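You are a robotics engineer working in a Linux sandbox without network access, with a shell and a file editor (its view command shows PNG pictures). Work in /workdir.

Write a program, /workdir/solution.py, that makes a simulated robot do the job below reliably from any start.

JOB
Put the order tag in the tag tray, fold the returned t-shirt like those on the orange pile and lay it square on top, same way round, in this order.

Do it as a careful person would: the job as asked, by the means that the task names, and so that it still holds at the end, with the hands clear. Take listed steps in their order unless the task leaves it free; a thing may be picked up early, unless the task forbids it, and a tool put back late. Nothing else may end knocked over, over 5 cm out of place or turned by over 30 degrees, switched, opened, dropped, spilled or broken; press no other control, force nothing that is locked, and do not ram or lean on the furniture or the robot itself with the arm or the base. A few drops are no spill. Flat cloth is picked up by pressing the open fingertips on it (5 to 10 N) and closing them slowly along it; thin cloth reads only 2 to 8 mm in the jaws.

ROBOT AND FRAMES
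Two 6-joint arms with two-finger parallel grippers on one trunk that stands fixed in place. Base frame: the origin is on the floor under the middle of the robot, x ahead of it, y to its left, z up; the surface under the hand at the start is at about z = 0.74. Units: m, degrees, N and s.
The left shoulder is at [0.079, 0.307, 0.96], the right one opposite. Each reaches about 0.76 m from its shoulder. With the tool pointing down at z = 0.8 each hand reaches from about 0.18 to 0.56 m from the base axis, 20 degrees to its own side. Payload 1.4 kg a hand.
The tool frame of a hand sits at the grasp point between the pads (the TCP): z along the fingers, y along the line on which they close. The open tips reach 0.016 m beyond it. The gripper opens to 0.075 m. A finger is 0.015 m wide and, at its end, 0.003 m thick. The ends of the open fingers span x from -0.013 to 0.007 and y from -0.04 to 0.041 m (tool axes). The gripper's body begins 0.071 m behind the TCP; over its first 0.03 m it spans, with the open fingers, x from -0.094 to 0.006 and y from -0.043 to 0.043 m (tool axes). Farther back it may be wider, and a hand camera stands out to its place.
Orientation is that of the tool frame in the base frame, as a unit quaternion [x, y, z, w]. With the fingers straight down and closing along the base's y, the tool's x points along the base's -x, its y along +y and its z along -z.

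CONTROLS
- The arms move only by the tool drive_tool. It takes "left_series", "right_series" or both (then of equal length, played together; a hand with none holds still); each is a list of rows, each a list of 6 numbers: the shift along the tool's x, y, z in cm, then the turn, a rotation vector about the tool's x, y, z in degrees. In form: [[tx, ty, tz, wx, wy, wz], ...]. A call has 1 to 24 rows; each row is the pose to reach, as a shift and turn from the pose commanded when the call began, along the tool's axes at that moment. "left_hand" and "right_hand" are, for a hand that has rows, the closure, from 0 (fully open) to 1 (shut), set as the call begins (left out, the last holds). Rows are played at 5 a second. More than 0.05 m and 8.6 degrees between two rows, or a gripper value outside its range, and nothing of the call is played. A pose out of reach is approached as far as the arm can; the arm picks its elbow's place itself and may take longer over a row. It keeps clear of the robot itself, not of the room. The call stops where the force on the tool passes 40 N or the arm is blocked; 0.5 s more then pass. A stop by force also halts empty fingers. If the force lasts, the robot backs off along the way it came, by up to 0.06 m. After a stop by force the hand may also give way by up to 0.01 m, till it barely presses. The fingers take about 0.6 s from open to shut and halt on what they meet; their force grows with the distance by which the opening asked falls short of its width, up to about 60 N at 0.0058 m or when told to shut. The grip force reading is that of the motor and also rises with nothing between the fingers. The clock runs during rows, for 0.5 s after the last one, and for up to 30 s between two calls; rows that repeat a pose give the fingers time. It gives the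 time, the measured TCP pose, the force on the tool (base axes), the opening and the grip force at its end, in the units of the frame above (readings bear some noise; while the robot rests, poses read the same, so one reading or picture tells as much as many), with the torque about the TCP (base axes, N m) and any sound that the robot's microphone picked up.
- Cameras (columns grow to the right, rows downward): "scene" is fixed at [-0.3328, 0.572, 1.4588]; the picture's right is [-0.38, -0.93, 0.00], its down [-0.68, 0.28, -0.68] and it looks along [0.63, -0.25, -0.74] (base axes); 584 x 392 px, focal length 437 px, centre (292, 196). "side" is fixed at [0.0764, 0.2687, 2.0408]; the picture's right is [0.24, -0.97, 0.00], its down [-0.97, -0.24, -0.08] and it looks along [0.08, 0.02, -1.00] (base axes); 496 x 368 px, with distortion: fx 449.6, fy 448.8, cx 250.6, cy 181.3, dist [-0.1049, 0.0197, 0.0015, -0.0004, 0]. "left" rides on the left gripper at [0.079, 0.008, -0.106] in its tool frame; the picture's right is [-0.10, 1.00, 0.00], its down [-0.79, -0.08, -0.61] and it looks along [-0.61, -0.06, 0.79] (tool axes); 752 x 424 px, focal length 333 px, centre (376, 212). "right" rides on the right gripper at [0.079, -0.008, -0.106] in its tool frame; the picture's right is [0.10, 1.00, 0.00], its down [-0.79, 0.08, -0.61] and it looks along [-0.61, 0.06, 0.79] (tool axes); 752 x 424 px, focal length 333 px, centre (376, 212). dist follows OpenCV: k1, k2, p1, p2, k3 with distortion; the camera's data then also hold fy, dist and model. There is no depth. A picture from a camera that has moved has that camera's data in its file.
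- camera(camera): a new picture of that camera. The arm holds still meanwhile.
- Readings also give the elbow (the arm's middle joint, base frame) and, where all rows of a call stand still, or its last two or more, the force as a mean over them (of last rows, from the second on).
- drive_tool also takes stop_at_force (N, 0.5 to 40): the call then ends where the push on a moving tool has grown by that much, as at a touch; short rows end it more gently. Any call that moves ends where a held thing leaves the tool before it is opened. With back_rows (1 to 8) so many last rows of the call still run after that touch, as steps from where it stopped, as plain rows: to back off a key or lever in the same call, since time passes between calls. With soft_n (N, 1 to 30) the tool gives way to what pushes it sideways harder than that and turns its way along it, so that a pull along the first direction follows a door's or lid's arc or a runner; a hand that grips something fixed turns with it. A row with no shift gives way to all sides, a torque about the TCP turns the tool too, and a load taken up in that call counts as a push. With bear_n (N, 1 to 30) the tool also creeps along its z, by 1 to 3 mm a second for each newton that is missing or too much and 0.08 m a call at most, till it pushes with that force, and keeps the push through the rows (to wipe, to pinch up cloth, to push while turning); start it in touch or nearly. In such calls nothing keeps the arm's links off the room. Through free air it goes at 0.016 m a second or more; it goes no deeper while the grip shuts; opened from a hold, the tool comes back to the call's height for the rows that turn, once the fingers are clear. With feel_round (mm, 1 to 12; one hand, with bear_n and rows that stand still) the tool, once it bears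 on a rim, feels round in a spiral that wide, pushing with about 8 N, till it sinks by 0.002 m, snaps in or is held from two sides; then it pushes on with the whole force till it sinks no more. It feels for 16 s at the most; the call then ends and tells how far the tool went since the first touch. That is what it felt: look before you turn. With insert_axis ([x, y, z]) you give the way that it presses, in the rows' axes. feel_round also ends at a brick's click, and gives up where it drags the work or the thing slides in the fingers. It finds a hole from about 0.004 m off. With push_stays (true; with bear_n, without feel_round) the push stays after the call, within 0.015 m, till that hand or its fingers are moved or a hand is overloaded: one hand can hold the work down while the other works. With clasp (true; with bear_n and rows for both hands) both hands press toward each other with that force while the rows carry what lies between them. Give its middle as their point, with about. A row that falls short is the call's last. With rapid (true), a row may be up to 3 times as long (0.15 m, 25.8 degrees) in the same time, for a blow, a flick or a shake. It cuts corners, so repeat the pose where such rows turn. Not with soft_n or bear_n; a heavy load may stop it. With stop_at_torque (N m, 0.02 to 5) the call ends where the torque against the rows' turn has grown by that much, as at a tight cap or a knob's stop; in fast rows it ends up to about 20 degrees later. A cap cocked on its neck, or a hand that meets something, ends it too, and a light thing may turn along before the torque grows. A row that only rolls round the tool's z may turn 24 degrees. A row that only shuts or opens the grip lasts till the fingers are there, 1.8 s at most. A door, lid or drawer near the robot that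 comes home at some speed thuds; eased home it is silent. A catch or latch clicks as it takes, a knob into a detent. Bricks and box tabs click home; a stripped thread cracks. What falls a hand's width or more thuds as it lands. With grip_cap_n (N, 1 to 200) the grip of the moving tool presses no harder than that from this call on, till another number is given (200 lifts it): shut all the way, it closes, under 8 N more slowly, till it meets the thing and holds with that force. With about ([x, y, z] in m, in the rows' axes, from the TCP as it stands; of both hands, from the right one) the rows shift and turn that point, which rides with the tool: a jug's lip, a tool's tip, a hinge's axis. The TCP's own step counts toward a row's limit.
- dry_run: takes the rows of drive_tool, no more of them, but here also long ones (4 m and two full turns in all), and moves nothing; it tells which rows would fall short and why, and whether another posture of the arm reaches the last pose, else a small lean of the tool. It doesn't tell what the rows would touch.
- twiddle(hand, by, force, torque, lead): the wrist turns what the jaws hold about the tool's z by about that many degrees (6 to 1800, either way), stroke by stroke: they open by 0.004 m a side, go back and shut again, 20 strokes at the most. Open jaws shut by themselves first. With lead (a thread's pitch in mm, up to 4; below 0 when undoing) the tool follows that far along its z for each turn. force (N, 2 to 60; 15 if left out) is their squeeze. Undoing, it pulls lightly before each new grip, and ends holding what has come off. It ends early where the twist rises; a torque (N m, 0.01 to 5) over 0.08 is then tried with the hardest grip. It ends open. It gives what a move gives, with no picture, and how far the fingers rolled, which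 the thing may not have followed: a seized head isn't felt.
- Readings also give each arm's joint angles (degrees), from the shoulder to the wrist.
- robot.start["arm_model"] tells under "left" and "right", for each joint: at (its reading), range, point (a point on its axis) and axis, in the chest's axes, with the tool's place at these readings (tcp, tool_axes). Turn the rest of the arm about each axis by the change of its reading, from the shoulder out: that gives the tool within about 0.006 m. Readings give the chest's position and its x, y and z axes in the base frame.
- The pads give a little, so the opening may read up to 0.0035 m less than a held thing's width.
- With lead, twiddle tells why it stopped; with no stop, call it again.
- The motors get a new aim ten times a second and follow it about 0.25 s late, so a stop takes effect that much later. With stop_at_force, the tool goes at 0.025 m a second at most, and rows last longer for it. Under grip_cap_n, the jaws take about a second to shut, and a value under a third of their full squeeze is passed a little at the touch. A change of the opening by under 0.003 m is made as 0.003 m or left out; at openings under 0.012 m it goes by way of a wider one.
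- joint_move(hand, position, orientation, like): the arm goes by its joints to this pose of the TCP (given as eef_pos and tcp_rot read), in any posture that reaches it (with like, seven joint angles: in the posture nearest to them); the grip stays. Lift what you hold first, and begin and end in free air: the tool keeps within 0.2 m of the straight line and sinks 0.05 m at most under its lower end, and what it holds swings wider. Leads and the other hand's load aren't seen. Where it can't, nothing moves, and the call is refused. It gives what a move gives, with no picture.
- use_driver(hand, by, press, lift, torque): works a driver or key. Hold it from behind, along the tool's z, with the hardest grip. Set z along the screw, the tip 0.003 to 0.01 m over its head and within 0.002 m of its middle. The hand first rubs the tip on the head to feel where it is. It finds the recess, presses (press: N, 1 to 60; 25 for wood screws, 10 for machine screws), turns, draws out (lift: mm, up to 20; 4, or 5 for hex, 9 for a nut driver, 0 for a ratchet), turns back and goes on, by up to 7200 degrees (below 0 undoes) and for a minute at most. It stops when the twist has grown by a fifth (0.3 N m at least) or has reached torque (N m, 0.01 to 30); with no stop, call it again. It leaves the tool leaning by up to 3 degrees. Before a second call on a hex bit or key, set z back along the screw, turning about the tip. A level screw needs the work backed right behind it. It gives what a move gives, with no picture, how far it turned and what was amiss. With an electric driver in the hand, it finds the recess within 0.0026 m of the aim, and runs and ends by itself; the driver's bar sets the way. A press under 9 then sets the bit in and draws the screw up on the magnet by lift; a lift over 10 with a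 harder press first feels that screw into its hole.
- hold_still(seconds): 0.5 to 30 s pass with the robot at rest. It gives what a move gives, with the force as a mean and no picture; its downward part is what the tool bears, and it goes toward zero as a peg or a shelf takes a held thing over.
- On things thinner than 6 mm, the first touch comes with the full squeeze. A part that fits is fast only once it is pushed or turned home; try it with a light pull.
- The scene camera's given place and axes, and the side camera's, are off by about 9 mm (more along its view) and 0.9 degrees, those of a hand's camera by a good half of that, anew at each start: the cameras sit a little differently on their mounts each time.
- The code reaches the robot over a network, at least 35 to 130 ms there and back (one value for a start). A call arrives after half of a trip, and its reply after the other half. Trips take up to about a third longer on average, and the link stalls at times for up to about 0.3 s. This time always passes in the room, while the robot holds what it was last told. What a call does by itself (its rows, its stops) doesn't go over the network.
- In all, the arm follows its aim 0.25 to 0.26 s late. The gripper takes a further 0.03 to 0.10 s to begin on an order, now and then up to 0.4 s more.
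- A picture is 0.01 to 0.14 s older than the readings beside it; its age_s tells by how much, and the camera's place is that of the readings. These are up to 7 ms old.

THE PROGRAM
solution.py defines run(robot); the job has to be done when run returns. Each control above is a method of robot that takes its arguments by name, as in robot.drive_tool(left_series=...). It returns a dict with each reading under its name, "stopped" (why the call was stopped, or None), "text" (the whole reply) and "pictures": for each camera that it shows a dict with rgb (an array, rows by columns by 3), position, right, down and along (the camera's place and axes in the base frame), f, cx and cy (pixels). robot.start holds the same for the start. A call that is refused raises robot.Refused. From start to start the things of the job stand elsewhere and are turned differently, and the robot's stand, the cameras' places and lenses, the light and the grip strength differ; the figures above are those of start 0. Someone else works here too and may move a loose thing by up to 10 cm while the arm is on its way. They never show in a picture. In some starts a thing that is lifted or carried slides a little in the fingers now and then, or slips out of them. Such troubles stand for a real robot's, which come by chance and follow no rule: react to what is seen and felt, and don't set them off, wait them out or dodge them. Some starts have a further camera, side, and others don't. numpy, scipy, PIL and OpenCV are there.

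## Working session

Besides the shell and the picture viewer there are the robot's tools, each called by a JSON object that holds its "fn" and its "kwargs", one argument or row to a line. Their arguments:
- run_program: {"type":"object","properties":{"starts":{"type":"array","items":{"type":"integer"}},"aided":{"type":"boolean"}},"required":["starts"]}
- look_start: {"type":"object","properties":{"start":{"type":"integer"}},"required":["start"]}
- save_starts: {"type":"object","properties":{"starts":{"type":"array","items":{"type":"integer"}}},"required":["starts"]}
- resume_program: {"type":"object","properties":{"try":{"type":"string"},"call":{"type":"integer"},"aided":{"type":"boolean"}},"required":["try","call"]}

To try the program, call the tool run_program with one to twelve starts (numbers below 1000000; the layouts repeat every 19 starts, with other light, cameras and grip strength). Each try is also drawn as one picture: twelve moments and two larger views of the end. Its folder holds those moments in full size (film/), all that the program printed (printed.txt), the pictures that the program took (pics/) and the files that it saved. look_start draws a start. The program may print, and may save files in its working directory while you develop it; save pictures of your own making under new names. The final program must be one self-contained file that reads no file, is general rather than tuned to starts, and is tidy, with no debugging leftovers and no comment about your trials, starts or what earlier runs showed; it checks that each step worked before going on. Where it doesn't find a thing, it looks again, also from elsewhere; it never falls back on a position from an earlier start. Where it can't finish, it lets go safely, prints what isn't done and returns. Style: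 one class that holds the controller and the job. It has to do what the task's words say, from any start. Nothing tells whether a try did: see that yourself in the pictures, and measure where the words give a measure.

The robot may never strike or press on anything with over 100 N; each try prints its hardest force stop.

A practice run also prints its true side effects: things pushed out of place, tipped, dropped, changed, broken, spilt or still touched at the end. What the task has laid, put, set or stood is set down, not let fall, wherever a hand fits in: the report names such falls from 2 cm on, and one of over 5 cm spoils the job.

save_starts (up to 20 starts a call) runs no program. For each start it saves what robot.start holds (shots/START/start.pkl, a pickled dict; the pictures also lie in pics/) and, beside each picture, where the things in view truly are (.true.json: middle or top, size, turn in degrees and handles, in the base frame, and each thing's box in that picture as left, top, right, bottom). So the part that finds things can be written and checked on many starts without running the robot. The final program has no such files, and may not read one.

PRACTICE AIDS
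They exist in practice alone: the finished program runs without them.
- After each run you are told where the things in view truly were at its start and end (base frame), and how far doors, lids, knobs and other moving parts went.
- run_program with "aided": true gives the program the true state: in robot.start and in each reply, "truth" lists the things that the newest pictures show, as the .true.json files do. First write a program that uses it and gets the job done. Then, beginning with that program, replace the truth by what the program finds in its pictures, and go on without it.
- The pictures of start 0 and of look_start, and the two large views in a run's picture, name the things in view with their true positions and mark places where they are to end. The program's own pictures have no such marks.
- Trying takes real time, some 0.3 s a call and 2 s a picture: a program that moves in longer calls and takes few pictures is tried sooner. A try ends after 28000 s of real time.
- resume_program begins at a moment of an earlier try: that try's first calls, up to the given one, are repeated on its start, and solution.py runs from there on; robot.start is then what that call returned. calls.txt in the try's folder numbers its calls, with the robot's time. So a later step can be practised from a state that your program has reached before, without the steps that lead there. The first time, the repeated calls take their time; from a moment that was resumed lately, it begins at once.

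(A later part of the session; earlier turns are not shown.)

```bash
cd /workdir && cat src/a_motion.py
```

```text
"""Put the order tag in its tray, then spread, fold and pile the returned t-shirt."""
import functools
import itertools

import cv2
import numpy as np
from scipy import ndimage
from scipy.spatial.transform import Rotation

# The robot: lengths in m, angles in degrees.
HANDS = ('left', 'right')
SIDES = {'left': 1, 'right': -1}
BASE = {'left': np.array([0.06, 0.3, 0.96]), 'right': np.array([0.06, -0.3, 0.96])}
TOOL_DOWN = np.diag([-1.0, 1.0, -1.0])
UP = np.array([0.0, 0.0, 1.0])
WRIST = np.array([-0.044, 0.0, -0.1663])
JOINT_LOW = np.array([-134.0, -84.0, 38.0, -84.0, -84.0, -113.0])
JOINT_HIGH = np.array([134.0, 114.0, 170.0, 84.0, 84.0, 113.0])
FINGER_TIP = 0.015
FULL_OPENING = 0.075
# Balls (x, y, z, radius in the tool frame) round the gripper's rail, camera and wrist.
TOOL_BALLS = np.array([[-0.044, 0.0, -0.105, 0.045], [-0.044, 0.065, -0.1, 0.032], [-0.044, -0.065, -0.1, 0.032],
                       [0.083, 0.0, -0.113, 0.03], [-0.044, 0.0, -0.166, 0.05]])
# Balls round the forearm, the wrist and the tool, each in its own frame, which the other arm has to keep out of.
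ARM_BALLS = (np.array([[-0.012, 0.0, -0.012, 0.064], [0.008, 0.0, 0.047, 0.081], [0.116, 0.0, 0.06, 0.042],
                       [0.185, 0.0, 0.064, 0.043], [0.243, 0.0, 0.06, 0.052]]),
             np.array([[0.065, 0.0, -0.067, 0.04]]),
             np.array([[-0.04, 0.0, -0.15, 0.036], [-0.077, 0.053, -0.066, 0.02], [-0.077, -0.053, -0.066, 0.02],
                       [-0.04, 0.0, -0.09, 0.035], [0.084, 0.0, -0.12, 0.024], [0.0, 0.0, -0.012, 0.04]]))
# Corners of the shut fingers' end, and of the fingers where they are widest, in the tool frame.
FINGER_END = np.array([[x, y, 0.016] for x in (-0.013, 0.007) for y in (-0.003, 0.003)])
FINGER_BODY = np.array([[x, y, -0.055] for x in (-0.08, 0.007) for y in (-0.034, 0.034)])
# Boxes are (x, y, turn, length, width, bottom, top).
MOUNTING_PLATE = (0.052, 0.0, 0.0, 0.225, 0.83, 0.8, 0.912)
MAST = (-0.05, 0.0, 0.0, 0.22, 0.14, 0.0, 2.0)
ROBOT_PARTS = [MOUNTING_PLATE, MAST, *((*base[:2], 0.0, 0.13, 0.13, 0.84, 1.02) for base in BASE.values())]

# The things of the job: length, width, height.
TABLE_Z = 0.74
SIZES = {'tray': (0.15, 0.14, 0.035), 'tag': (0.062, 0.04, 0.018), 'pile': (0.212, 0.182, 0.058)}
TAG_ON_EDGE = (0.062, 0.018, 0.04)
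CORNER_RADIUS = {'tray': 0.01, 'tag': 0.002, 'pile': 0.02}
PILE_FOOT = np.array([0.229, 0.189])
PILE_GYRATION = 0.073  # how far from its middle the table's friction acts on it
PILE_SUN = (-0.052, 0.0, 0.0)  # the print on the top shirt; the collar is towards x
SUN_RAYS = 10
PILE_RIM = PILE_FOOT / 2 * np.array([(x, y) for x in (-1, -0.5, 0, 0.5, 1) for y in (-1, -0.5, 0, 0.5, 1)
                                     if 1 in (abs(x), abs(y))])

# Half the outline of the spread t-shirt: along it from the hem, and across it from its middle line.
HALF_SHIRT = np.array([[0.0, 0.157], [0.25, 0.157], [0.248, 0.2], [0.338, 0.234], [0.385, 0.125], [0.432, 0.052]])
SHIRT = np.vstack([HALF_SHIRT, [[0.423, 0.0]], HALF_SHIRT[::-1] * [1, -1]])
BODY = np.array([[0.0, 0.155], [0.36, 0.155], [0.42, 0.07], [0.42, -0.07], [0.36, -0.155], [0.0, -0.155]])
SHIRT_SUN = np.array([0.258, 0.0])
HEAP_AREA = 0.065
# Lays that a hold is from the one for folding, by what the left and right hands have and whether the back faces the robot.
LAYS_LEFT = {('hem', 'hem', True): 0.0, ('sleeve', 'sleeve', False): 0.7,
             ('sleeve', 'sleeve', True): 3.0, ('hem', 'hem', False): 3.2}
FOLD_AT = 0.091  # from the middle line to the folded sides
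COLLAR_END = np.array([[0.405, FOLD_AT], [0.432, 0.052], [0.423, 0.0], [0.432, -0.052], [0.405, -FOLD_AT]])
STRIP = np.vstack([[0.0, FOLD_AT], COLLAR_END, [0.0, -FOLD_AT]])
ONE_SIDE_IN = np.vstack([STRIP[:4], SHIRT[-6:]])
PACKET = (0.222, 0.186, 0.03)  # the folded t-shirt's length, width and height
HALF_FOLD_AT = 0.229
LOADED_PILE = (*SIZES['pile'][:2], SIZES['pile'][2] + PACKET[2])

CELL = 0.0025
PINCH_REACH = 0.63
HIGH_REACH = 0.7
HANG_HEIGHT = 0.53
LAY_WIDTH = 0.44
ARMS_GAP = 0.02
MOST_LAYS = 32
MOST_TRIES = 5
MOST_PUSHES = 32
MOST_DRAGS = 6
PUSH_FRICTION = 0.15
PUSH_COST = 0.004  # what a push has to gain to be worth it
SLIDE_PRESS = 22  # N
SLIDE_OPENING = 0.06

# What a pixel shows.
OTHER, TABLE, TRAY, CLOTH, TAG, PRINT = range(6)
COLOUR = {'tray': TRAY, 'tag': TAG, 'pile': CLOTH}


class ShirtFolder:
    """Two-armed controller and the job that it does."""

    def __init__(self, robot):
        self.robot = robot
        self.reading = robot.start
        self.command = {hand: self.read_pose(hand) for hand in HANDS}
        self.holding = dict.fromkeys(HANDS, False)
        self.fixed_cameras = [name for name in robot.start['pictures'] if name not in HANDS]
        self.casts = {name: self.cast_of(picture['rgb']) for name, picture in robot.start['pictures'].items()}
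        self.errors = {name: np.zeros(len(self.doubts(name))) for name in (*HANDS, *self.fixed_cameras)}
        self.places = {}
        self.sizes = dict(SIZES)
        self.sun = np.array(PILE_SUN)  # the place of the topmost print, in the pile's frame
        self.homes = {}  # where the things stood that have been moved aside
        self.push_slack = {}  # per side of the pile, how much of a push's stroke is lost
        self.lays = iter(range(MOST_LAYS))
        self.leniencies = itertools.count(0.0, 0.003)
        self.leniency = 0.0  # added to the tolerances for the folds; it grows with every new beginning
        self.table = None
        self.fixtures = ROBOT_PARTS
        self.chance = np.random.default_rng(0)

    # ------------------------------------------------------------------ geometry

    @staticmethod
    def turn(axis, angle):
        """Rotation matrix about the x, y or z axis (0, 1 or 2)."""
        cos, sin = np.cos(np.radians(angle)), np.sin(np.radians(angle))
        i, j = (axis + 1) % 3, (axis + 2) % 3
        matrix = np.eye(3)
        matrix[i, i], matrix[i, j], matrix[j, i], matrix[j, j] = cos, -sin, sin, cos
        return matrix

    @staticmethod
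    def direction(angle):
        return np.array([np.cos(np.radians(angle)), np.sin(np.radians(angle))])

    @staticmethod
    def bearing(vector):
        return np.degrees(np.arctan2(vector[1], vector[0]))

    @staticmethod
    def wrap(angle, period=360):
        return (angle + period / 2) % period - period / 2

    @staticmethod
    def point(xy, height):
        """The point at a height above the table."""
        return np.array([xy[0], xy[1], TABLE_Z + height])

    @staticmethod
    def between(first, second, share):
        """The pose a share of the way from one pose to another."""
        turn = Rotation.from_matrix(first[1].T @ second[1]).as_rotvec()
        return first[0] + share * (second[0] - first[0]), first[1] @ Rotation.from_rotvec(share * turn).as_matrix()

    @staticmethod
    def angle_between(first, second):
        return np.degrees(np.arccos(np.clip((np.trace(first.T @ second) - 1) / 2, -1, 1)))

    def to_base(self, place, local):
        """Points of the frame at place (x, y, turn), in the base frame."""
        return np.asarray(local) @ self.turn(2, place[2])[:2, :2].T + np.asarray(place[:2])

    def to_local(self, place, points):
        return (np.asarray(points)[..., :2] - np.asarray(place[:2])) @ self.turn(2, place[2])[:2, :2]

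    def place_in(self, place, local):
        """A place given in the frame at another place, in the base frame."""
        return np.r_[self.to_base(place, local[:2]), place[2] + local[2]]

    def outside(self, box, points):
        """How far points lie outside a box's footprint; negative within it."""
        excess = np.abs(self.to_local(box, points)) - np.array(box[3:5]) / 2
        return np.linalg.norm(np.maximum(excess, 0), axis=-1) + np.minimum(excess.max(axis=-1), 0)

    def box_of(self, thing):
        length, width, height = self.sizes[thing]
        return (*self.places[thing], length, width, TABLE_Z, TABLE_Z + height)

    def obstacles(self, things=('tray', 'pile')):
        return [self.box_of(thing) for thing in things if thing in self.places]

    # ---------------------------------------------------------------- kinematics

    def attitude(self, heading, tilt=0.0):
        """Fingers down, tilted towards a heading and closing level, across it."""
        return self.turn(2, heading) @ self.turn(1, -tilt) @ TOOL_DOWN

    def azimuth(self, hand, position):
        return self.bearing(np.asarray(position[:2]) - BASE[hand][:2])

    @staticmethod
    def radius(hand, positions):
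        return np.linalg.norm(np.asarray(positions)[..., :2] - BASE[hand][:2], axis=-1)

    def joints_for(self, hand, position, axes):
        """The six joint angles of a pose; beyond the arm's length, those of the stretched arm."""
        wrist = position + axes @ WRIST - BASE[hand]
        swing = self.bearing(wrist)
        local = self.turn(2, -swing) @ axes @ TOOL_DOWN
        pitch = np.arctan2(local[0, 2], local[2, 2])
        out = np.hypot(wrist[0], wrist[1]) - 0.02 + 0.074 * np.sin(pitch)
        up = wrist[2] + 0.074 * np.cos(pitch)
        upper, fore = 0.264, np.hypot(0.245, 0.06)
        cosine = min(1.0, max(-1.0, (out ** 2 + up ** 2 - upper ** 2 - fore ** 2) / (2 * upper * fore)))
        bend = np.arccos(cosine)
        shoulder = np.arctan2(out, up) - np.arctan2(fore * np.sin(bend), upper + fore * cosine)
        elbow = bend + np.arctan2(0.06, 0.245)
        return np.array([swing, *np.degrees([shoulder, elbow, pitch + np.pi - shoulder - elbow,
                                             -np.arcsin(np.clip(local[1, 2], -1, 1)),
                                             np.arctan2(local[1, 0], local[1, 1])])])

    def chain(self, hand, joints):
        """The poses of the forearm, the wrist and the tool at these joint angles."""
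        axes = self.turn(2, joints[0])
        shoulder = BASE[hand] + 0.02 * axes[:, 0]
        axes = axes @ self.turn(1, joints[1])
        forearm = shoulder + 0.264 * axes[:, 2], axes @ self.turn(1, joints[2] - 90)
        wrist = forearm[0] + forearm[1] @ [0.245, 0.0, 0.06], forearm[1] @ self.turn(1, joints[3] - 90)
        axes = wrist[1] @ self.turn(0, joints[4]) @ self.turn(2, joints[5]) @ TOOL_DOWN
        return forearm, wrist, (wrist[0] - 0.074 * wrist[1][:, 2] - axes @ WRIST, axes)

    def true_pose(self, hand, pose, errors):
        """Where the tool truly is at a pose as read."""
        position, axes = self.chain(hand, self.joints_for(hand, *pose) + errors[6:12])[2]
        tilt = self.turn(0, errors[15]) @ self.turn(1, errors[16])
        return BASE[hand] + errors[12:15] + tilt @ (position - BASE[hand]), tilt @ axes

    def readings_for(self, hand, position, axes):
        """What the joints read when the tool truly is at a pose."""
        errors = self.errors[hand]
        back = self.turn(1, -errors[16]) @ self.turn(0, -errors[15])
        return self.joints_for(hand, BASE[hand] + back @ (position - BASE[hand] - errors[12:15]), back @ axes) - errors[6:12]

    def read_pose(self, hand):
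        return (np.array(self.reading[hand + '_eef_pos'], float),
                Rotation.from_quat(self.reading[hand + '_tcp_rot']).as_matrix())

    def actual(self, hand):
        return self.true_pose(hand, self.read_pose(hand), self.errors[hand])

    def aimed(self, hand):
        return self.true_pose(hand, self.command[hand], self.errors[hand])

    def within_joints(self, hand, position, axes):
        joints = self.readings_for(hand, position, axes)
        return (joints > JOINT_LOW).all() and (joints < JOINT_HIGH).all()

    def reaches(self, hand, position, axes, things=('tray', 'pile')):
        """Whether the arm can take a pose with its gripper's body clear of the room."""
        if not self.within_joints(hand, position, axes):
            return False
        centres, radii = position + TOOL_BALLS[:, :3] @ axes.T, TOOL_BALLS[:, 3]
        if (centres[:, 2] - radii).min() < TABLE_Z + 0.008:
            return False
        for box in self.fixtures + self.obstacles(things):
            rise = np.maximum(0, np.maximum(centres[:, 2] - box[6], box[5] - centres[:, 2]))
            if (rise < radii + 0.005).any() and (
                    np.hypot(np.maximum(self.outside(box, centres), 0), rise) < radii + 0.005).any():
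                return False
        return True

    def lean(self, hand, position, axes):
        """The pose with these axes leaned in the arm's plane as little as it needs, or None."""
        position = np.asarray(position, float)
        plane = self.turn(2, self.azimuth(hand, position))
        for angle in itertools.chain([0], *((step, -step) for step in range(2, 42, 2)), range(42, 126, 2)):
            leaned = plane @ self.turn(1, -angle) @ plane.T @ axes
            if self.reaches(hand, position, leaned):
                return position, leaned
        return None

    def leaned(self, hand, position, axes):
        """The pose leaned as it needs, or as it is if leaning does not help."""
        return self.lean(hand, position, axes) or (position, axes)

    def stance(self, hand, position, roll=0.0, tilt=0.0):
        """The most upright pose at a position, rolled away from the arm's plane, or None."""
        axes = self.attitude(self.azimuth(hand, position), tilt) @ self.turn(2, -roll)
        return next(filter(None, (self.lean(hand, position, self.turn(1, back) @ axes) for back in (0, 12, 24, 36))), None)

    def level_stance(self, hand, position, headings, most_tilt=38):
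        """The first pose with level fingertips, at one of the headings, that also has room above."""
        for heading in headings:
            for tilt in sorted(range(-38, most_tilt + 1, 2), key=abs):
                axes = self.attitude(heading, tilt)
                if all(self.reaches(hand, position + rise * UP, axes) for rise in (-0.004, 0.04)):
                    return position, axes
        return None

    def balls(self, hand, pose):
        links = self.chain(hand, self.joints_for(hand, *pose))
        return np.vstack([np.c_[position + balls[:, :3] @ axes.T, balls[:, 3]]
                          for (position, axes), balls in zip(links, ARM_BALLS)])

    def arms_gap(self, poses):
        """The room between the two arms at these poses."""
        left, right = (self.balls(hand, poses[hand]) for hand in HANDS)
        return (np.linalg.norm(left[:, None, :3] - right[:, :3], axis=2) - left[:, None, 3] - right[:, 3]).min()

    def least_gap(self, ways):
        """The least room between the arms while they follow their waypoints; one with a single one stays there."""
        count = max(map(len, ways.values()))
        ways = {hand: way + way[-1:] * (count - len(way)) for hand, way in ways.items()}
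        return min(self.arms_gap({hand: self.between(way[leg], way[leg + 1], share) for hand, way in ways.items()})
                   for leg in range(count - 1) for share in (0.25, 0.5, 0.75, 1.0))

    # -------------------------------------------------------------------- motion

    def call(self, control, **arguments):
        reply = getattr(self.robot, control)(**arguments)
        if 'left_eef_pos' in reply:
            self.reading = reply
        return reply

    def rows_through(self, ways, speed):
        """Poses, a fifth of a second apart, that lead the hands through their waypoints together."""
        now = {hand: self.aimed(hand) for hand in ways}
        rows = {hand: [now[hand]] for hand in ways}
        stride, swing = speed / 5, 8.2 * max(1.0, speed / 0.24)

        def steps(first, second, slack):
            return int(np.ceil(max(1e-6, *(max(np.linalg.norm(second[hand][0] - first[hand][0]) / (slack * stride),
                                               self.angle_between(first[hand][1], second[hand][1]) / swing)
                                           for hand in ways))))

        for waypoints in zip(*ways.values()):
            if any(pose is None for pose in waypoints):
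                raise RuntimeError('a place is out of reach')
            goal = dict(zip(ways, waypoints))
            count = steps(now, goal, 1.0)
            for step in range(1, count + 1):
                last = {hand: rows[hand][-1] for hand in ways}
                poses = {hand: self.between(now[hand], goal[hand], step / count) for hand in ways}
                if step < count:
                    poses = {hand: self.leaned(hand, *pose) for hand, pose in poses.items()}
                parts = steps(last, poses, 1.001)
                for hand in ways:
                    rows[hand] += [self.between(last[hand], poses[hand], (part + 1) / parts) for part in range(parts)]
            now = goal
        return {hand: poses[1:] for hand, poses in rows.items()}

    def move(self, ways, speed=0.235, opening=None, lag=0.035, **options):
        """Lead hands through waypoints; whether they got to the end."""
        rows = self.rows_through(ways, speed)
        if speed > 0.24:
            options['rapid'] = True
        for start in range(0, len(next(iter(rows.values()))), 24):
            arguments = dict(options)
            for hand, poses in rows.items():
                position, axes = self.command[hand]
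                poses = [self.chain(hand, self.readings_for(hand, *pose))[2] for pose in poses[start:start + 24]]
                arguments[hand + '_series'] = [
                    [*(100 * axes.T @ (spot - position)).tolist(),
                     *Rotation.from_matrix(axes.T @ turned).as_rotvec(degrees=True).tolist()] for spot, turned in poses]
                if opening is not None:
                    arguments[hand + '_hand'] = 1 - opening / FULL_OPENING
                self.command[hand] = poses[-1]
            stopped = self.call('drive_tool', **arguments)['stopped']
            if not all([self.keep_track(hand, stopped, 'bear_n' in options, lag) for hand in rows]):
                return False
        return True

    def keep_track(self, hand, stopped, bearing, lag):
        """Square the remembered command with the readings; False if the call fell short."""
        command, read = self.command[hand], self.read_pose(hand)
        if bearing and not stopped:
            way = command[1][:, 2]
            self.command[hand] = command[0] + way * (way @ (read[0] - command[0]) + 0.005), command[1]
        elif stopped or np.linalg.norm(command[0] - read[0]) > lag or self.angle_between(command[1], read[1]) > 290 * lag:
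            self.command[hand] = read
            return False
        elif not self.holding[hand] and read[0][2] > TABLE_Z + 0.05:
            self.command[hand] = self.between(command, read, 0.2)
        return True

    def set_jaws(self, hands, opening, **options):
        return self.move({hand: [self.aimed(hand)] for hand in hands}, opening=opening, **options)

    def way_over(self, hand, goal, height):
        """Waypoints to a pose: up to a height, round the shoulder and down."""
        start = self.aimed(hand)
        ends = [self.lean(hand, np.array([*pose[0][:2], max(pose[0][2], TABLE_Z + height)]), pose[1]) or pose
                for pose in (start, goal)]
        first, last = (self.joints_for(hand, *pose) for pose in ends)
        way = [ends[0]]
        for share in (0.25, 0.5, 0.75):
            position, axes = self.chain(hand, first + share * (last - first))[2]
            position[2] = max(position[2], TABLE_Z + height)
            way.append(self.leaned(hand, position, axes))
        return [pose for pose, before in zip(way + [ends[1], goal], [start] + way + [ends[1]])
                if pose is goal or np.linalg.norm(pose[0] - before[0]) > 0.002
                or self.angle_between(pose[1], before[1]) > 1]

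    def gap_on_way(self, hand, way, still):
        """The least room that a hand's way leaves to the other arm, which stays at a pose."""
        return self.least_gap({hand: [self.aimed(hand), *way], self.other(hand): [still]})

    def is_clear(self, hand, way):
        """Whether a hand's way leaves the other arm enough room, or no less than it has."""
        now = {hand: self.aimed(hand) for hand in HANDS}
        return self.gap_on_way(hand, way, now[self.other(hand)]) > min(0.04, max(self.arms_gap(now) - 0.003, 0.012))

    def step_apart(self):
        """Move both hands a little, never downward, so that the arms get more room."""
        now, options = {hand: self.aimed(hand) for hand in HANDS}, []
        for _ in range(60):
            ways = {hand: [pose, self.lean(hand, pose[0] + self.chance.uniform((-0.06, -0.06, 0.01), 0.06), pose[1])]
                    for hand, pose in now.items()}
            if all(way[1] and self.angle_between(way[0][1], way[1][1]) < 25 for way in ways.values()):
                goal = {hand: way[1] for hand, way in ways.items()}
                options.append((min(self.least_gap(ways), 0.05) + 0.5 * min(self.arms_gap(goal), 0.08), goal))
        if options:
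            self.move({hand: [pose] for hand, pose in max(options, key=lambda option: option[0])[1].items()}, 0.15)

    def travel(self, hand, goal, height=0.13, opening=None, speed=0.4):
        """Take an empty hand to a pose, moving the other one aside if it is in the way."""
        if goal is None:
            raise RuntimeError('a place is out of reach')
        other = self.other(hand)
        for _ in range(6):
            way = self.way_over(hand, goal, height)
            clear = self.is_clear(hand, way)
            if not clear and not self.holding[other]:
                aside = self.way_over(other, self.rest_pose(other), 0.2)
                clear = self.is_clear(other, aside) and self.move({other: aside}, speed)
            if clear and self.move({hand: way}, speed, opening):
                return
            self.step_apart()
        raise RuntimeError('an arm is held up on its way')

    def raise_hands(self, hands, rise):
        poses = {hand: self.aimed(hand) for hand in hands}
        return self.move({hand: [self.leaned(hand, position + rise * UP, axes)] for hand, (position, axes) in poses.items()})

    @staticmethod
    def other(hand):
        return HANDS[hand == 'left']

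    def raised(self, hand, azimuth, radius, height, roll=0.0, tilt=0.0):
        """A pose in the air, given round the shoulder."""
        return self.stance(hand, self.point(BASE[hand][:2] + radius * self.direction(azimuth), height), roll, tilt)

    def rest_pose(self, hand):
        return self.raised(hand, 45 if hand == 'left' else -45, 0.24, 0.3)

    def rest(self, hands=HANDS):
        for hand in sorted(hands, key=lambda hand: -self.gap_on_way(
                hand, self.way_over(hand, self.rest_pose(hand), 0.2), self.aimed(self.other(hand)))):
            self.travel(hand, self.rest_pose(hand), 0.2)
```

```bash
cd /workdir && cat src/d_cloth.py
```

```text
    # -------------------------------------------------------- seeing the t-shirt

    def clearance(self, points, things=('tray', 'pile')):
        """How far points are from things."""
        return np.minimum.reduce([np.ones(np.shape(points)[:-1]), *(self.outside(box, points) for box in self.obstacles(things))])

    def room(self, points, things=('tray', 'pile')):
        """How far points are from the table's edge and from things."""
        return np.minimum(-self.outside(self.table, points), self.clearance(points, things))

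    def chart(self, views, height=0.005):
        """The t-shirt from above: cells that some picture shows as cloth and none as table."""
        grid = self.grid((-0.1, -0.9), (1.0, 0.8), CELL)
        seen = []
        for view in views:
            labels = view['labels'].copy()
            for thing in ('tray', 'pile'):
                corners = self.solid(thing, self.places[thing])
                corners[:, :2] += 0.12 * (corners[:, :2] - self.places[thing][:2])
                pixels = self.pixels_of(view, corners)
                if np.abs(pixels).max() < 5000:
                    hidden = cv2.fillConvexPoly(np.zeros_like(labels), cv2.convexHull(pixels.astype(np.int32)), 1)
                    labels[(hidden > 0) & (labels != TABLE)] = OTHER
            seen.append(self.sample(view, labels, grid, height))
        seen = np.array(seen)
        votes, bare = ((seen == CLOTH) | (seen == PRINT)).sum(axis=0), seen == TABLE
        # A view that alone shows much table where the others show cloth is misplaced.
        strays = (bare & (bare.sum(axis=0) == 1) & (votes >= 3)).sum(axis=(1, 2)) * CELL ** 2
        trusted = (strays < 0.003) | (strays < strays.max())
        cloth = (votes > 0) & ~bare[trusted].any(axis=0)
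        cloth = self.morph(cloth & (self.outside(self.table, grid) < 0.002), cv2.MORPH_OPEN, 3)
        outlines = self.outlines(self.morph(cloth, cv2.MORPH_CLOSE, 5))
        if not outlines or max(map(cv2.contourArea, outlines)) * CELL ** 2 < 0.003:
            return None
        outline = max(outlines, key=cv2.contourArea)
        mask = cv2.fillPoly(np.zeros(cloth.shape, np.uint8), [outline], 1) > 0
        printed = self.morph(mask, cv2.MORPH_ERODE, 3) & ((seen == PRINT).sum(axis=0) > 0.5 * (seen == CLOTH).sum(axis=0))
        return {'grid': grid, 'mask': mask, 'points': grid[mask], 'print': grid[printed], 'views': views,
                'outline': grid[outline[:, 1], outline[:, 0]], 'middle': grid[mask].mean(axis=0),
                'area': mask.sum() * CELL ** 2, 'height': height}

    def watch(self, middle, height=0.005):
        """Look at the t-shirt, thought to lie round a place, from several sides."""
        for attempt in range(3):
            views = []
            for hand in HANDS:
                if self.radius(hand, middle) < 0.75 or attempt:
                    for swing, distance in ((-12, 0.36), (12, 0.2)) if hand == 'left' else ((12, 0.36), (-12, 0.2)):
                        views.append(self.peek(hand, self.lookout(hand, middle, swing * (1 + 2 * attempt), distance)))
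                self.rest([hand])
            shirt = self.chart(views + [self.shoot(camera) for camera in self.fixed_cameras], height)
            if shirt and (attempt or np.linalg.norm(shirt['middle'] - middle) < 0.2):
                return shirt
            middle = shirt['middle'] if shirt else middle
        raise RuntimeError('the t-shirt is not to be seen')

    @staticmethod
    def tip(shirt, spot):
        """A point of the outline, with the way into the cloth and the share of cloth round it."""
        near = shirt['points'][np.linalg.norm(shirt['points'] - spot, axis=1) < 0.04]
        inward = near.mean(axis=0) - spot
        return {'at': spot, 'inward': inward / np.linalg.norm(inward), 'cover': len(near) * CELL ** 2 / (np.pi * 0.04 ** 2)}

    def tips(self, shirt):
        """The corners of the outline, sharpest first."""
        found = []
        for tip in sorted((self.tip(shirt, spot) for spot in shirt['outline'][::2]), key=lambda tip: tip['cover']):
            if tip['cover'] < 0.4 and all(np.linalg.norm(tip['at'] - other['at']) > 0.06 for other in found):
                found.append(tip)
        return found

    def edge_near(self, shirt, spot):
        """The point of the cloth's edge that is nearest to a spot, and the way into the cloth there."""
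        outline = shirt['outline']
        index = np.linalg.norm(outline - spot, axis=1).argmin()
        piece = outline[np.arange(index - 6, index + 7) % len(outline)]
        middle = piece.mean(axis=0)
        along, inward = np.linalg.svd(piece - middle)[2]
        near = shirt['points'][np.linalg.norm(shirt['points'] - middle, axis=1) < 0.02]
        return middle + along * (along @ (outline[index] - middle)), inward * np.sign(inward @ (near.mean(axis=0) - middle))

    @staticmethod
    def beyond(polygon, points):
        """How far points lie outside a polygon; negative within it."""
        edges = np.roll(polygon, -1, axis=0) - polygon
        spans = np.asarray(points)[..., None, :] - polygon
        shares = np.clip((spans * edges).sum(axis=-1) / (edges ** 2).sum(axis=-1), 0, 1)
        distances = np.linalg.norm(spans - shares[..., None] * edges, axis=-1).min(axis=-1)
        angles = np.degrees(np.arctan2(spans[..., 1], spans[..., 0]))
        winding = ShirtFolder.wrap(np.roll(angles, -1, axis=-1) - angles).sum(axis=-1)
        return np.where(np.abs(winding) > 180, -distances, distances)

    def fit(self, shirt, polygon, place):
        """The place (x, y, turn), near a given one, at which a pattern's outline best agrees with the cloth's."""
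        outline = self.thinned(shirt['outline'], 250)
        terms = [(np.arange(3), lambda place: 1000 * self.beyond(polygon, self.to_local(place, outline)), 0.05)]
        return self.adjust(place, np.array([0.02, 0.02, 5]), terms, np.geomspace(15, 5, 6))

    @staticmethod
    def sun_on(shirt):
        """Where the print is, if most of it shows; else None."""
        return np.median(shirt['print'], axis=0) if len(shirt['print']) * CELL ** 2 > 0.002 else None

    def recognise(self, shirt):
        """The place of the hem's middle and the way to the collar, for cloth that lies more or less open."""
        step, centre = 4 * CELL, np.array([0.21, 0.0])
        window = self.grid((-0.4, -0.4), (0.405, 0.405), step) + centre
        body = self.beyond(BODY, window) / step
        whole = np.minimum(self.beyond(SHIRT, window) / step, body)
        # Cloth counts for a place within the pattern and against it outside, most of all near the hem's edges.
        worth = np.select([whole > 0, body > 0, window[..., 0] > 0.25], [np.maximum(0.5 - 0.8 * whole, -2), 0.6, 0.7], 1.0)
        worth = (worth - 2 * body * np.exp(-body ** 2 / 4) * (window[..., 0] < 0.18)).astype(np.float32)
        cloth = cv2.resize(shirt['mask'].astype(np.float32), None, fx=0.25, fy=0.25, interpolation=cv2.INTER_AREA)
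        spots, sun = shirt['grid'][0, 0] + step * (self.grid((0, 0), cloth.shape, 1) + 0.375), self.sun_on(shirt)
        best = (-np.inf, None)
        for turn in range(0, 360, 6):
            turned = cv2.warpAffine(worth, cv2.getRotationMatrix2D((40, 40), turn, 1), worth.shape,
                                    borderMode=cv2.BORDER_REPLICATE)
            score = cv2.filter2D(cloth, -1, turned, borderType=cv2.BORDER_CONSTANT)
            if sun is not None:
                misses = np.linalg.norm(spots + self.to_base((0, 0, turn), SHIRT_SUN - centre) - sun, axis=-1)
                score = score + 150 / (1 + (misses / 0.03) ** 2)
            if score.max() > best[0]:
                best = score.max(), np.r_[self.to_base((*spots.reshape(-1, 2)[score.argmax()], turn), -centre), turn]
        return best[1]

    def corners(self, shirt, place):
        """The tips that stand for the hem's ends and the sleeves, in turn round the cloth, each with a cost for doubt."""
        local, found = self.to_local(place, shirt['outline']), []
        for side, part in ((-1, 'hem'), (-1, 'sleeve'), (1, 'sleeve'), (1, 'hem')):
            corner, outward, slack = ((0.0, 0.155), (-1.0, 1.0), 0.025) if part == 'hem' else ((0.31, 0.21), (0.3, 1.0), 0.045)
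            index = (local * [1, side] @ outward).argmax()
            doubt = max(0.0, np.linalg.norm(local[index] * [1, side] - corner) / slack - 1)
            found.append({**self.tip(shirt, shirt['outline'][index]), 'part': part, 'doubt': 0.6 * doubt})
        return found

    def realign(self, hand, shirt, spot):
        """How far from its charted place a hand's camera, close by, sees the cloth's edge round a spot."""
        view = self.shoot(hand)
        table = self.morph(self.morph(view['labels'] == TABLE, cv2.MORPH_OPEN, 3), cv2.MORPH_DILATE, 11)
        edge = np.vstack(self.outlines(self.morph(view['labels'] == CLOTH, cv2.MORPH_OPEN, 5)) + [np.zeros((0, 2), int)])
        rays = self.rays_of(view, edge[table[edge[:, 1], edge[:, 0]]])
        rays = self.thinned(rays[np.linalg.norm(self.on_plane(view, rays, shirt['height']) - spot, axis=1) < 0.1], 80)
        if len(rays) < 20:
            return np.zeros(2)
        # An edge that faces the camera shows its foot, one that faces away its top.
        points = np.array([self.on_plane(view, rays, height) for height in (0.003, shirt['height'] + 0.002)])
        outline = shirt['outline'][::3]
        terms = [(np.arange(2), lambda shift: 1000 * self.beyond(outline, points - shift).min(axis=0), 2 / len(rays))]
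        return self.adjust(np.zeros(2), np.full(2, 0.004), terms, np.geomspace(25, 5, 6))

    # ------------------------------------------------------------ handling cloth

    def reach_margin(self, hand, points):
        """Roughly how far within a hand's reach points at the table's height lie."""
        radius = self.radius(hand, points)
        return np.minimum.reduce([PINCH_REACH - radius, radius - 0.18,
                                  self.outside(MOUNTING_PLATE, points) - 0.075 - 0.35 * np.maximum(radius - 0.45, 0)])

    def pinch_margin(self, hand, points):
        return np.minimum.reduce([self.reach_margin(hand, points), -self.outside(self.table, points) - 0.01,
                                  self.clearance(points) - 0.045])

    def pinch_choices(self, hand, spot, heading):
        """All poses with level fingertips at a spot, best first, each with a cost for leaning and for its heading."""
        if self.room(spot, ['pile']) < 0.008 or self.clearance(spot, ['tray']) < 0.04:
            return []
        azimuth, choices = self.azimuth(hand, spot), []
        for swing, tilt in itertools.product(range(-105, 106, 15), range(-28, 45, 8)):
            axes = self.attitude(azimuth + swing, tilt)
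            pose = self.point(spot, 0) - FINGER_TIP * axes[:, 2], axes
            if all(self.reaches(hand, pose[0] + rise * UP, axes) for rise in (-0.004, 0.04)):
                choices.append((abs(self.wrap(azimuth + swing - heading, 180)) + abs(tilt) + 0.1 * abs(swing), pose))
        return sorted(choices, key=lambda choice: choice[0])

    def best_ways(self, choices):
        """Of each hand's ways, given with their costs, the cheapest that leave the arms room; or None."""
        if not all(choices.values()):
            return None
        if len(choices) == 1:
            return {hand: min(choice, key=lambda option: option[0])[1] for hand, choice in choices.items()}
        left, right = (np.array([[self.balls(hand, pose) for pose in way] for _, way in choices[hand]]) for hand in HANDS)
        gaps = np.array([(np.linalg.norm(balls[:, :, None, :3] - right[:, :, None, :, :3], axis=-1)
                          - balls[:, :, None, 3] - right[:, :, None, :, 3]).min(axis=(1, 2, 3)) for balls in left])
        costs = np.add.outer(*([cost for cost, _ in choices[hand]] for hand in HANDS))
        best = np.unravel_index((costs - 4000 * np.minimum(gaps, 0.04) + 1e4 * (gaps < ARMS_GAP)).argmin(), gaps.shape)
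        return {hand: choices[hand][index][1] for hand, index in zip(HANDS, best)} if gaps[best] >= ARMS_GAP else None

    def holding_at(self, hand, tip, axes):
        """The pose with the fingertips at a point that differs least from these axes, or None."""
        least, best = np.inf, None
        for roll in sorted(range(-60, 61, 15), key=abs):
            pose = abs(roll) < least and (tip, axes @ self.turn(2, roll))
            for _ in range(2):
                pose = pose and self.lean(hand, tip - FINGER_TIP * pose[1][:, 2], pose[1])
            if pose and self.angle_between(pose[1], axes) < least - 3:
                least, best = self.angle_between(pose[1], axes), pose
        return best

    def plan_hold(self, tips, turns, heading):
        """Ways that pinch at each hand's first point and lead the tips through the others, turned as asked; or None."""
        choices = {}
        for hand, points in tips.items():
            choices[hand] = []
            for cost, first in self.pinch_choices(hand, points[0][:2], heading)[:40]:
                way, strain = [first], []
                for tip, turn in zip(points[1:], turns[1:]):
                    way.append(self.holding_at(hand, tip, turn @ first[1]))
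                    if way[-1] is None or self.angle_between(way[-1][1], way[-2][1]) > 75:
                        break
                    strain.append(self.angle_between(way[-1][1], turn @ first[1]))
                else:
                    choices[hand].append((cost + np.mean(strain) + strain[-1], way))
        return self.best_ways(choices)

    def shifted(self, hand, pose, shift):
        """A pose moved by a level shift, and leaned if it then has to."""
        return self.lean(hand, pose[0] + np.r_[shift, 0], pose[1]) or pose

    def hover(self, poses, opening):
        """Take empty hands to poses near each other, one after the other; whether they got there."""
        if len(poses) == 1:
            self.travel(*next(iter(poses.items())), 0.1, opening)
            return True
        second, height = max(itertools.product(HANDS, (0.06, 0.1, 0.16)), key=lambda option: self.gap_on_way(
            option[0], self.way_over(option[0], poses[option[0]], option[1]), poses[self.other(option[0])]))
        self.travel(self.other(second), poses[self.other(second)], 0.1, opening)
        return self.move({second: self.way_over(second, poses[second], height)}, 0.4, opening)

    def touch_down(self, aims, force):
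        """Come down on what lies under the fingertips and bear on it."""
        self.move({hand: [(position + 0.014 * UP, axes)] for hand, (position, axes) in aims.items()}, 0.12)
        self.move({hand: [self.correct(hand, (position + 0.005 * UP, axes))] for hand, (position, axes) in aims.items()}, 0.1)
        light = list(aims)
        for _ in range(4):
            self.move({hand: [self.aimed(hand)] * 3 for hand in light}, bear_n=force)
            light = [hand for hand in light if self.reading[hand + '_wrist_force'][2] < 4]
< truncated lines 239-333 >
... - self.actual('right')[0])

    def hanging_place(self):
        """Where the hands hold the cloth up: ahead of the robot, well over the table."""
        spots = np.c_[np.full(41, 0.44), np.linspace(-0.2, 0.2, 41)]
        return spots[(np.minimum(self.room(spots), 0.16) - 0.1 * np.abs(spots[:, 1])).argmax()]

    def plan_lift(self, poses, centre):
        """Waypoints that raise two pinches and turn them square to the robot without the arms' meeting; or None."""
        left, right = (poses[hand][0][:2] for hand in HANDS)
        middle, facing = (left + right) / 2, self.wrap(self.bearing(left - right) - 90)
        width, high, best = max(0.22, np.linalg.norm(left - right) - 0.02), self.hanging_place(), (ARMS_GAP, None)
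        for turns, heights in (((0.8, 0.45), (0.22, 0.38)), ((0.6, 0.25), (0.14, 0.3)), ((0.55, 0.1), (0.07, 0.15))):
            steps = [self.pair((middle + centre) / 2, turns[0] * facing, width, heights[0]),
                     self.pair((centre + high) / 2, turns[1] * facing, width, heights[1]),
                     self.pair(high, 0.0, width, HANG_HEIGHT)]
            ways = {hand: [(position, axes), self.lean(hand, position + 0.04 * UP, axes),
                           *(step[hand] for step in steps if all(step.values()))] for hand, (position, axes) in poses.items()}
            gap = all(steps[-1].values()) and min(self.least_gap(ways), 0.04)
            if gap > best[0]:
                best = gap, {hand: way[1:] for hand, way in ways.items()}
        return best[1]

    def lift_and_stretch(self, ways):
        """Raise both pinches, part them till the cloth is taut and shake it; the taut width, or None if it slipped."""
        high, width = self.hanging_place(), np.linalg.norm(ways['left'][-1][0] - ways['right'][-1][0])
        if not self.move(ways):
            return None
        while width - self.hands_apart() < 0.015:
            width += 0.035
            if width > 0.6 or not self.move_pair([(high, 0.0, width, HANG_HEIGHT)]):
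                return None
        width = self.hands_apart() - 0.012
        shaken = self.move_pair([(high, 0.0, width, HANG_HEIGHT - dip) for dip in (0, 0.09, 0, 0.09, 0, 0)], speed=0.6)
        return width if shaken and all(map(self.has_cloth, HANDS)) else None

    def best_lay(self, facings, rate):
        """The best rating of a lay and its end (x, y, facing); rate gets a function from the lay's frame to the base's."""
        ends = self.grid((0.1, -0.5), (0.72, 0.5), 0.01).reshape(-1, 2)
        scores = np.array([rate(lambda ahead, across: ends + self.to_base((0, 0, facing), (ahead, across)), facing)
                           - 1e-4 * abs(facing) for facing in facings])
        facing, end = np.unravel_index(scores.argmax(), scores.shape)
        return scores.max(), np.array([*ends[end], facings[facing]])

    def plan_lay(self, width, depth, margin=0.02, hem=None):
        """Where the hands end that lay cloth ahead of them, or behind them, so that its far tips can be pinched next;
        or the hem's ends, if the hem hangs from a hand."""
        covered = [(ahead, across * (0.02 + (width + ahead / depth * (0.33 - width)) / 2))
                   for ahead in np.linspace(0, depth, 5) for across in np.linspace(-1, 1, 7)]
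        if hem is None:
            wanted = [(hand, depth - 0.01, side * 0.135) for hand, side in SIDES.items()]
            covered += [(-0.035, across) for across in (-0.1, 0.1)]
        else:
            across = SIDES[hem] * (width / 2 - 0.01)
            wanted = [(hem, max(depth - 0.04, 0), across), (self.other(hem), min(depth + 0.04, 0), across)]
            covered += [(share * depth, -SIDES[hem] * (width / 2 + 0.08)) for share in (0.25, 0.5, 0.75)]

        def rate(at, facing):
            room = np.minimum.reduce([self.room(at(*spot)) for spot in covered])
            ends = {hand: at(0, side * width / 2) for hand, side in SIDES.items()}
            inside = np.minimum(*(-self.outside(self.table, end) - margin for end in ends.values()))
            reach = np.minimum.reduce([part for hand, side in SIDES.items() for part in (
                self.reach_margin(hand, ends[hand]) + 0.02 * (depth < 0),
                HIGH_REACH - self.radius(hand, at(depth, side * width / 2)))])
            onward = np.minimum(*(self.pinch_margin(hand, at(ahead, across)) for hand, ahead, across in wanted))
            return (np.minimum(room, 0.03) + 5 * np.minimum(room + 0.025, 0) + np.minimum(inside, 0.0) + 8 * np.minimum(reach, 0.0)
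                    + 0.5 * np.minimum(onward, 0.04) + 2 * np.minimum(onward, 0.0) + 0.1 * np.minimum(room, onward)
                    + 5e-4 * SIDES.get(hem, 0) * facing)
        return self.best_lay(np.arange(-30.0, 31.0, 5.0), rate)[1]

    def plan_final_lay(self, things=('tray', 'pile')):
        """A rating of the best lay for folding, by the hem and with the collar towards the robot, and its end."""
        def rate(at, _):
            def least(measure, alongs, acrosses):
                return np.minimum.reduce([measure(at(-along, across)) for along in alongs for across in acrosses])

            def inside(points):
                return -self.outside(self.table, points)

            def within(reach, along, across):
                return np.minimum(*(reach - self.radius(hand, at(-along, side * across)) for hand, side in SIDES.items()))

            def clear(points):
                return self.clearance(points, things)
            body = least(clear, np.linspace(-0.02, 0.38, 6), np.linspace(-0.157, 0.157, 5)) - 0.045
            sleeves = (0.23, 0.31), (-0.22, 0.22)
            lying = np.minimum(least(inside, (0, 0.38), (-0.09, 0.09)) - 0.015, least(inside, (0.32,), (0,)) - 0.07)
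            near = least(lambda points: self.outside(MOUNTING_PLATE, points) - 0.05, (0.41,), (-0.075, 0.075))
            # The hands have to reach the hem's ends, the end of the half fold, and the pile before the fold.
            far = np.minimum(within(PINCH_REACH, 0.005, 0.146), within(0.667, -0.035, 0.08))
            needs = np.minimum(far + 0.025, 0) + np.minimum(within(0.545, 0.445, 0.08), 0) + np.minimum(near, 0)
            return (2 * needs + np.minimum(body, 0) + np.minimum(lying, 0) + 0.15 * np.minimum(far, 0.03)
                    + 0.3 * np.minimum(least(clear, *sleeves) - 0.02, 0) + 0.15 * np.minimum(least(inside, *sleeves) - 0.02, 0)
                    + 0.1 * np.minimum(np.minimum(near, lying), 0.04))
        return self.best_lay(np.arange(-45.0, 46.0, 5.0), rate)

    @staticmethod
    def descent(run, length):
        """Distances from the end and heights by which a hand lays down cloth that hangs from it."""
        return [(run, length + 0.02), *np.linspace((run - 0.012, min(run, length) - 0.01), (0.025, 0.028), 6), (0.0, 0.02)]

    def lay_out(self, width, end, depth):
        """Lay the hanging cloth so that it ends ahead of the hands by a depth, or behind them if that is negative."""
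        way, length = np.sign(depth) * self.direction(end[2]), abs(depth)
        run = max([run for run in np.arange(0.1, length + 0.02, 0.01)
                   if all(pose for height in (length + 0.02, HANG_HEIGHT - 0.04)
                          for pose in self.pair(end[:2] + (run + 0.01) * way, end[2], width, height).values())], default=0.1)
        if not self.move_pair([(end[:2] + run * way, end[2], width, HANG_HEIGHT - 0.04)], speed=0.15):
            return False
        self.call('hold_still', seconds=1.0)
        if not self.move_pair([(end[:2] + along * way, end[2], width, height) for along, height in self.descent(run, length)],
                              speed=0.18):
            return False
        self.let_go(HANDS, {hand: [self.shifted(hand, self.aimed(hand), -0.025 * way)] for hand in HANDS})
        return True

    def holds(self, shirt, place, tried):
        """Ways to hold the t-shirt by two tips, most promising first: the tips, the kind of hold and how to lay it."""
        options = [(5 - 3 * min(np.linalg.norm(left['at'] - right['at']), 0.3) + left['cover'] + right['cover'],
                    (left, right), 'any') for left, right in itertools.permutations(self.tips(shirt), 2)]
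        corners = self.corners(shirt, place) if shirt['area'] > HEAP_AREA else []
        face_up = self.sun_on(shirt) is not None
        for index, step in itertools.product(range(len(corners)), (1, -1)):
            left, right = corners[index], corners[(index + step) % 4]
            # Taken clockwise, the side that lies on top hangs towards the robot.
            kind = left['part'], right['part'], (step == -1) != face_up
            lays = max(LAYS_LEFT.get(kind, 2.6), 1.6 * face_up)
            again = 2 * (tried[-1:] == [kind]) + 0.1 * tried.count(kind)
            options.append((lays + again + left['doubt'] + right['doubt'], (left, right), kind))
        ranked = []
        for cost, (left, right), kind in options:
            across = self.wrap(self.bearing(left['at'] - right['at']) - 90)
            if abs(across) < 115 and np.linalg.norm(left['at'] - right['at']) > 0.16:
                ranked.append((cost + 0.3 * (across / 90) ** 2 + 0.15 * self.chance.random(), (left, right), across, kind))
        return [option[1:] for option in sorted(ranked, key=lambda option: option[0])]

    def plan_grasp(self, shirt, place, tried):
        """The best hold that the hands can take: its kind, the poses for pinching and the way up; or None."""
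        insets = (0.022, 0.034, 0.046) if self.sun_on(shirt) is None else (0.022, 0.034, 0.046, 0.06, 0.075)
        for tips, across, kind in self.holds(shirt, place, tried):
            choices = {}
            for hand, tip in zip(HANDS, tips):
                spots = (tip['at'] + inset * tip['inward'] for inset in insets)
                choices[hand] = next(filter(None, (self.pinch_choices(hand, spot, 0.5 * across) for spot in spots)), [])
            ways = self.best_ways({hand: [(cost, [pose]) for cost, pose in choice] for hand, choice in choices.items()})
            poses = ways and {hand: way[0] for hand, way in ways.items()}
            lift = poses and self.plan_lift(poses, shirt['middle'])
            if lift:
                return kind, poses, lift
        return None

    def trail(self, hand, way):
        """Lead the hand that holds the cloth along a way, then lay the cloth in a line where both can take its ends."""
        middles = self.grid((0.15, -0.5), (0.65, 0.5), 0.02).reshape(-1, 2)
        best = (-np.inf, None)
        for angle in np.arange(20.0, 161.0, 10.0):
            half = 0.2 * self.direction(angle)
            room = np.minimum.reduce([self.room(middles + share * half) for share in np.linspace(-1, 1, 9)]) - 0.08
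            reach = np.minimum(self.pinch_margin('left', middles + half), self.pinch_margin('right', middles - half))
            score = (np.minimum(room, 0.05) + 3 * np.minimum(room, 0) + 2 * np.minimum(reach, 0.08)
                     - 1e-4 * abs(angle - 90) - 0.05 * np.abs(middles[:, 1]))
            if score.max() > best[0]:
                best = score.max(), (middles[score.argmax()] - half, middles[score.argmax()] + half)
        start, end = best[1] if hand == 'left' else best[1][::-1]
        way = [*way, (start, 0.52), *((end + share * (start - end), 0.025 + 0.45 * share ** 0.9) for share in np.linspace(1, 0, 7))]
        self.move({hand: [pose for pose in (self.stance(hand, self.point(*step)) for step in way) if pose]})
        self.let_go([hand])

    def fetch(self, shirt):
        """Lift the t-shirt with one hand, by a tip if one can be had, and lay it before both."""
        tips = [tip['at'] + 0.022 * tip['inward'] for tip in self.tips(shirt)]
        for spot in [*self.chance.permutation(tips), *self.chance.permutation(shirt['points'])[:100]]:
            hand = self.nearer_hand(spot)
            choices = self.pinch_margin(hand, spot) > 0 and self.pinch_choices(hand, spot, self.azimuth(hand, spot))
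            if choices:
                if self.pinch({hand: choices[0][1]}, shirt):
                    self.trail(hand, [(spot, 0.07), ((spot + shirt['middle']) / 2, 0.25), (shirt['middle'], 0.45)])
                return
        raise RuntimeError('the t-shirt is out of reach')

    def lies_flat(self, shirt, place, tolerance):
        """Whether the t-shirt lies face down with its collar towards the robot and its body spread out."""
        local = self.to_local(place, shirt['outline'])
        body = (local[:, 0] < 0.2) | (np.abs(local[:, 1]) < 0.1)
        pattern = self.grid((0, -0.24), (0.44, 0.24), 0.01)
        on_table = np.mean(self.outside(self.table, self.to_base(place, pattern[self.beyond(SHIRT, pattern) < 0])) < 0)
        return (np.percentile(np.abs(self.beyond(SHIRT, local[body])), 90) < tolerance
                and shirt['area'] > (0.15 - 1.6 * tolerance) * on_table
                and abs(self.wrap(place[2])) > 120 and len(shirt['print']) * CELL ** 2 < 0.0008)

    def shake_out(self, shirt, place, tried):
        """Lift the t-shirt and lay it again, more open than it was; whether that was the lay for folding."""
        grasp = self.plan_grasp(shirt, place, tried)
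        if grasp is None:
            self.fetch(shirt)
            return False
        kind, poses, lift = grasp
        tried.append(kind)
        width = self.pinch(poses, shirt) and self.lift_and_stretch(lift)
        if not width:
            return False
        if kind == ('hem', 'hem', True) and width < 0.335:
            return self.lay_out(width, self.plan_final_lay()[1], -0.42)
        if kind != 'any' and kind[0] != kind[1] and 0.3 < width < 0.42:
            # Held by a side, it is laid face up, so that the hem's ends then come into the proper hands.
            depth = 0.34 if kind[2] else -0.34
            self.lay_out(width, self.plan_lay(width, depth, hem=HANDS[kind.index('hem')]), depth)
        else:
            # Only after a lay by the sleeves, face down, do the far tips matter more than the near ones.
            margin = 0.02 if kind == ('sleeve', 'sleeve', False) else 0.09
            depth = 0.33 if shirt['area'] > HEAP_AREA else 0.25
            width = min(width, LAY_WIDTH)
            self.lay_out(width, self.plan_lay(width, depth, margin), depth)
        return False

    def spread(self, shirt):
        """Lay the t-shirt flat, face down, with its collar towards the robot; its chart and its place."""
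        tried, place = [], self.recognise(shirt)
        for tolerance, _ in zip(np.linspace(0.009, 0.022, MOST_LAYS // 2), self.lays):
            final = self.shake_out(shirt, place, tried)
            if any(self.holding.values()):
                self.set_down()
            shirt = self.watch(self.hanging_place())
            place = self.recognise(shirt)
            if final and self.lies_flat(shirt, self.fit(shirt, SHIRT, place), tolerance):
                return shirt, self.fit(shirt, SHIRT, place)
        raise RuntimeError('the t-shirt is not spread out')
```

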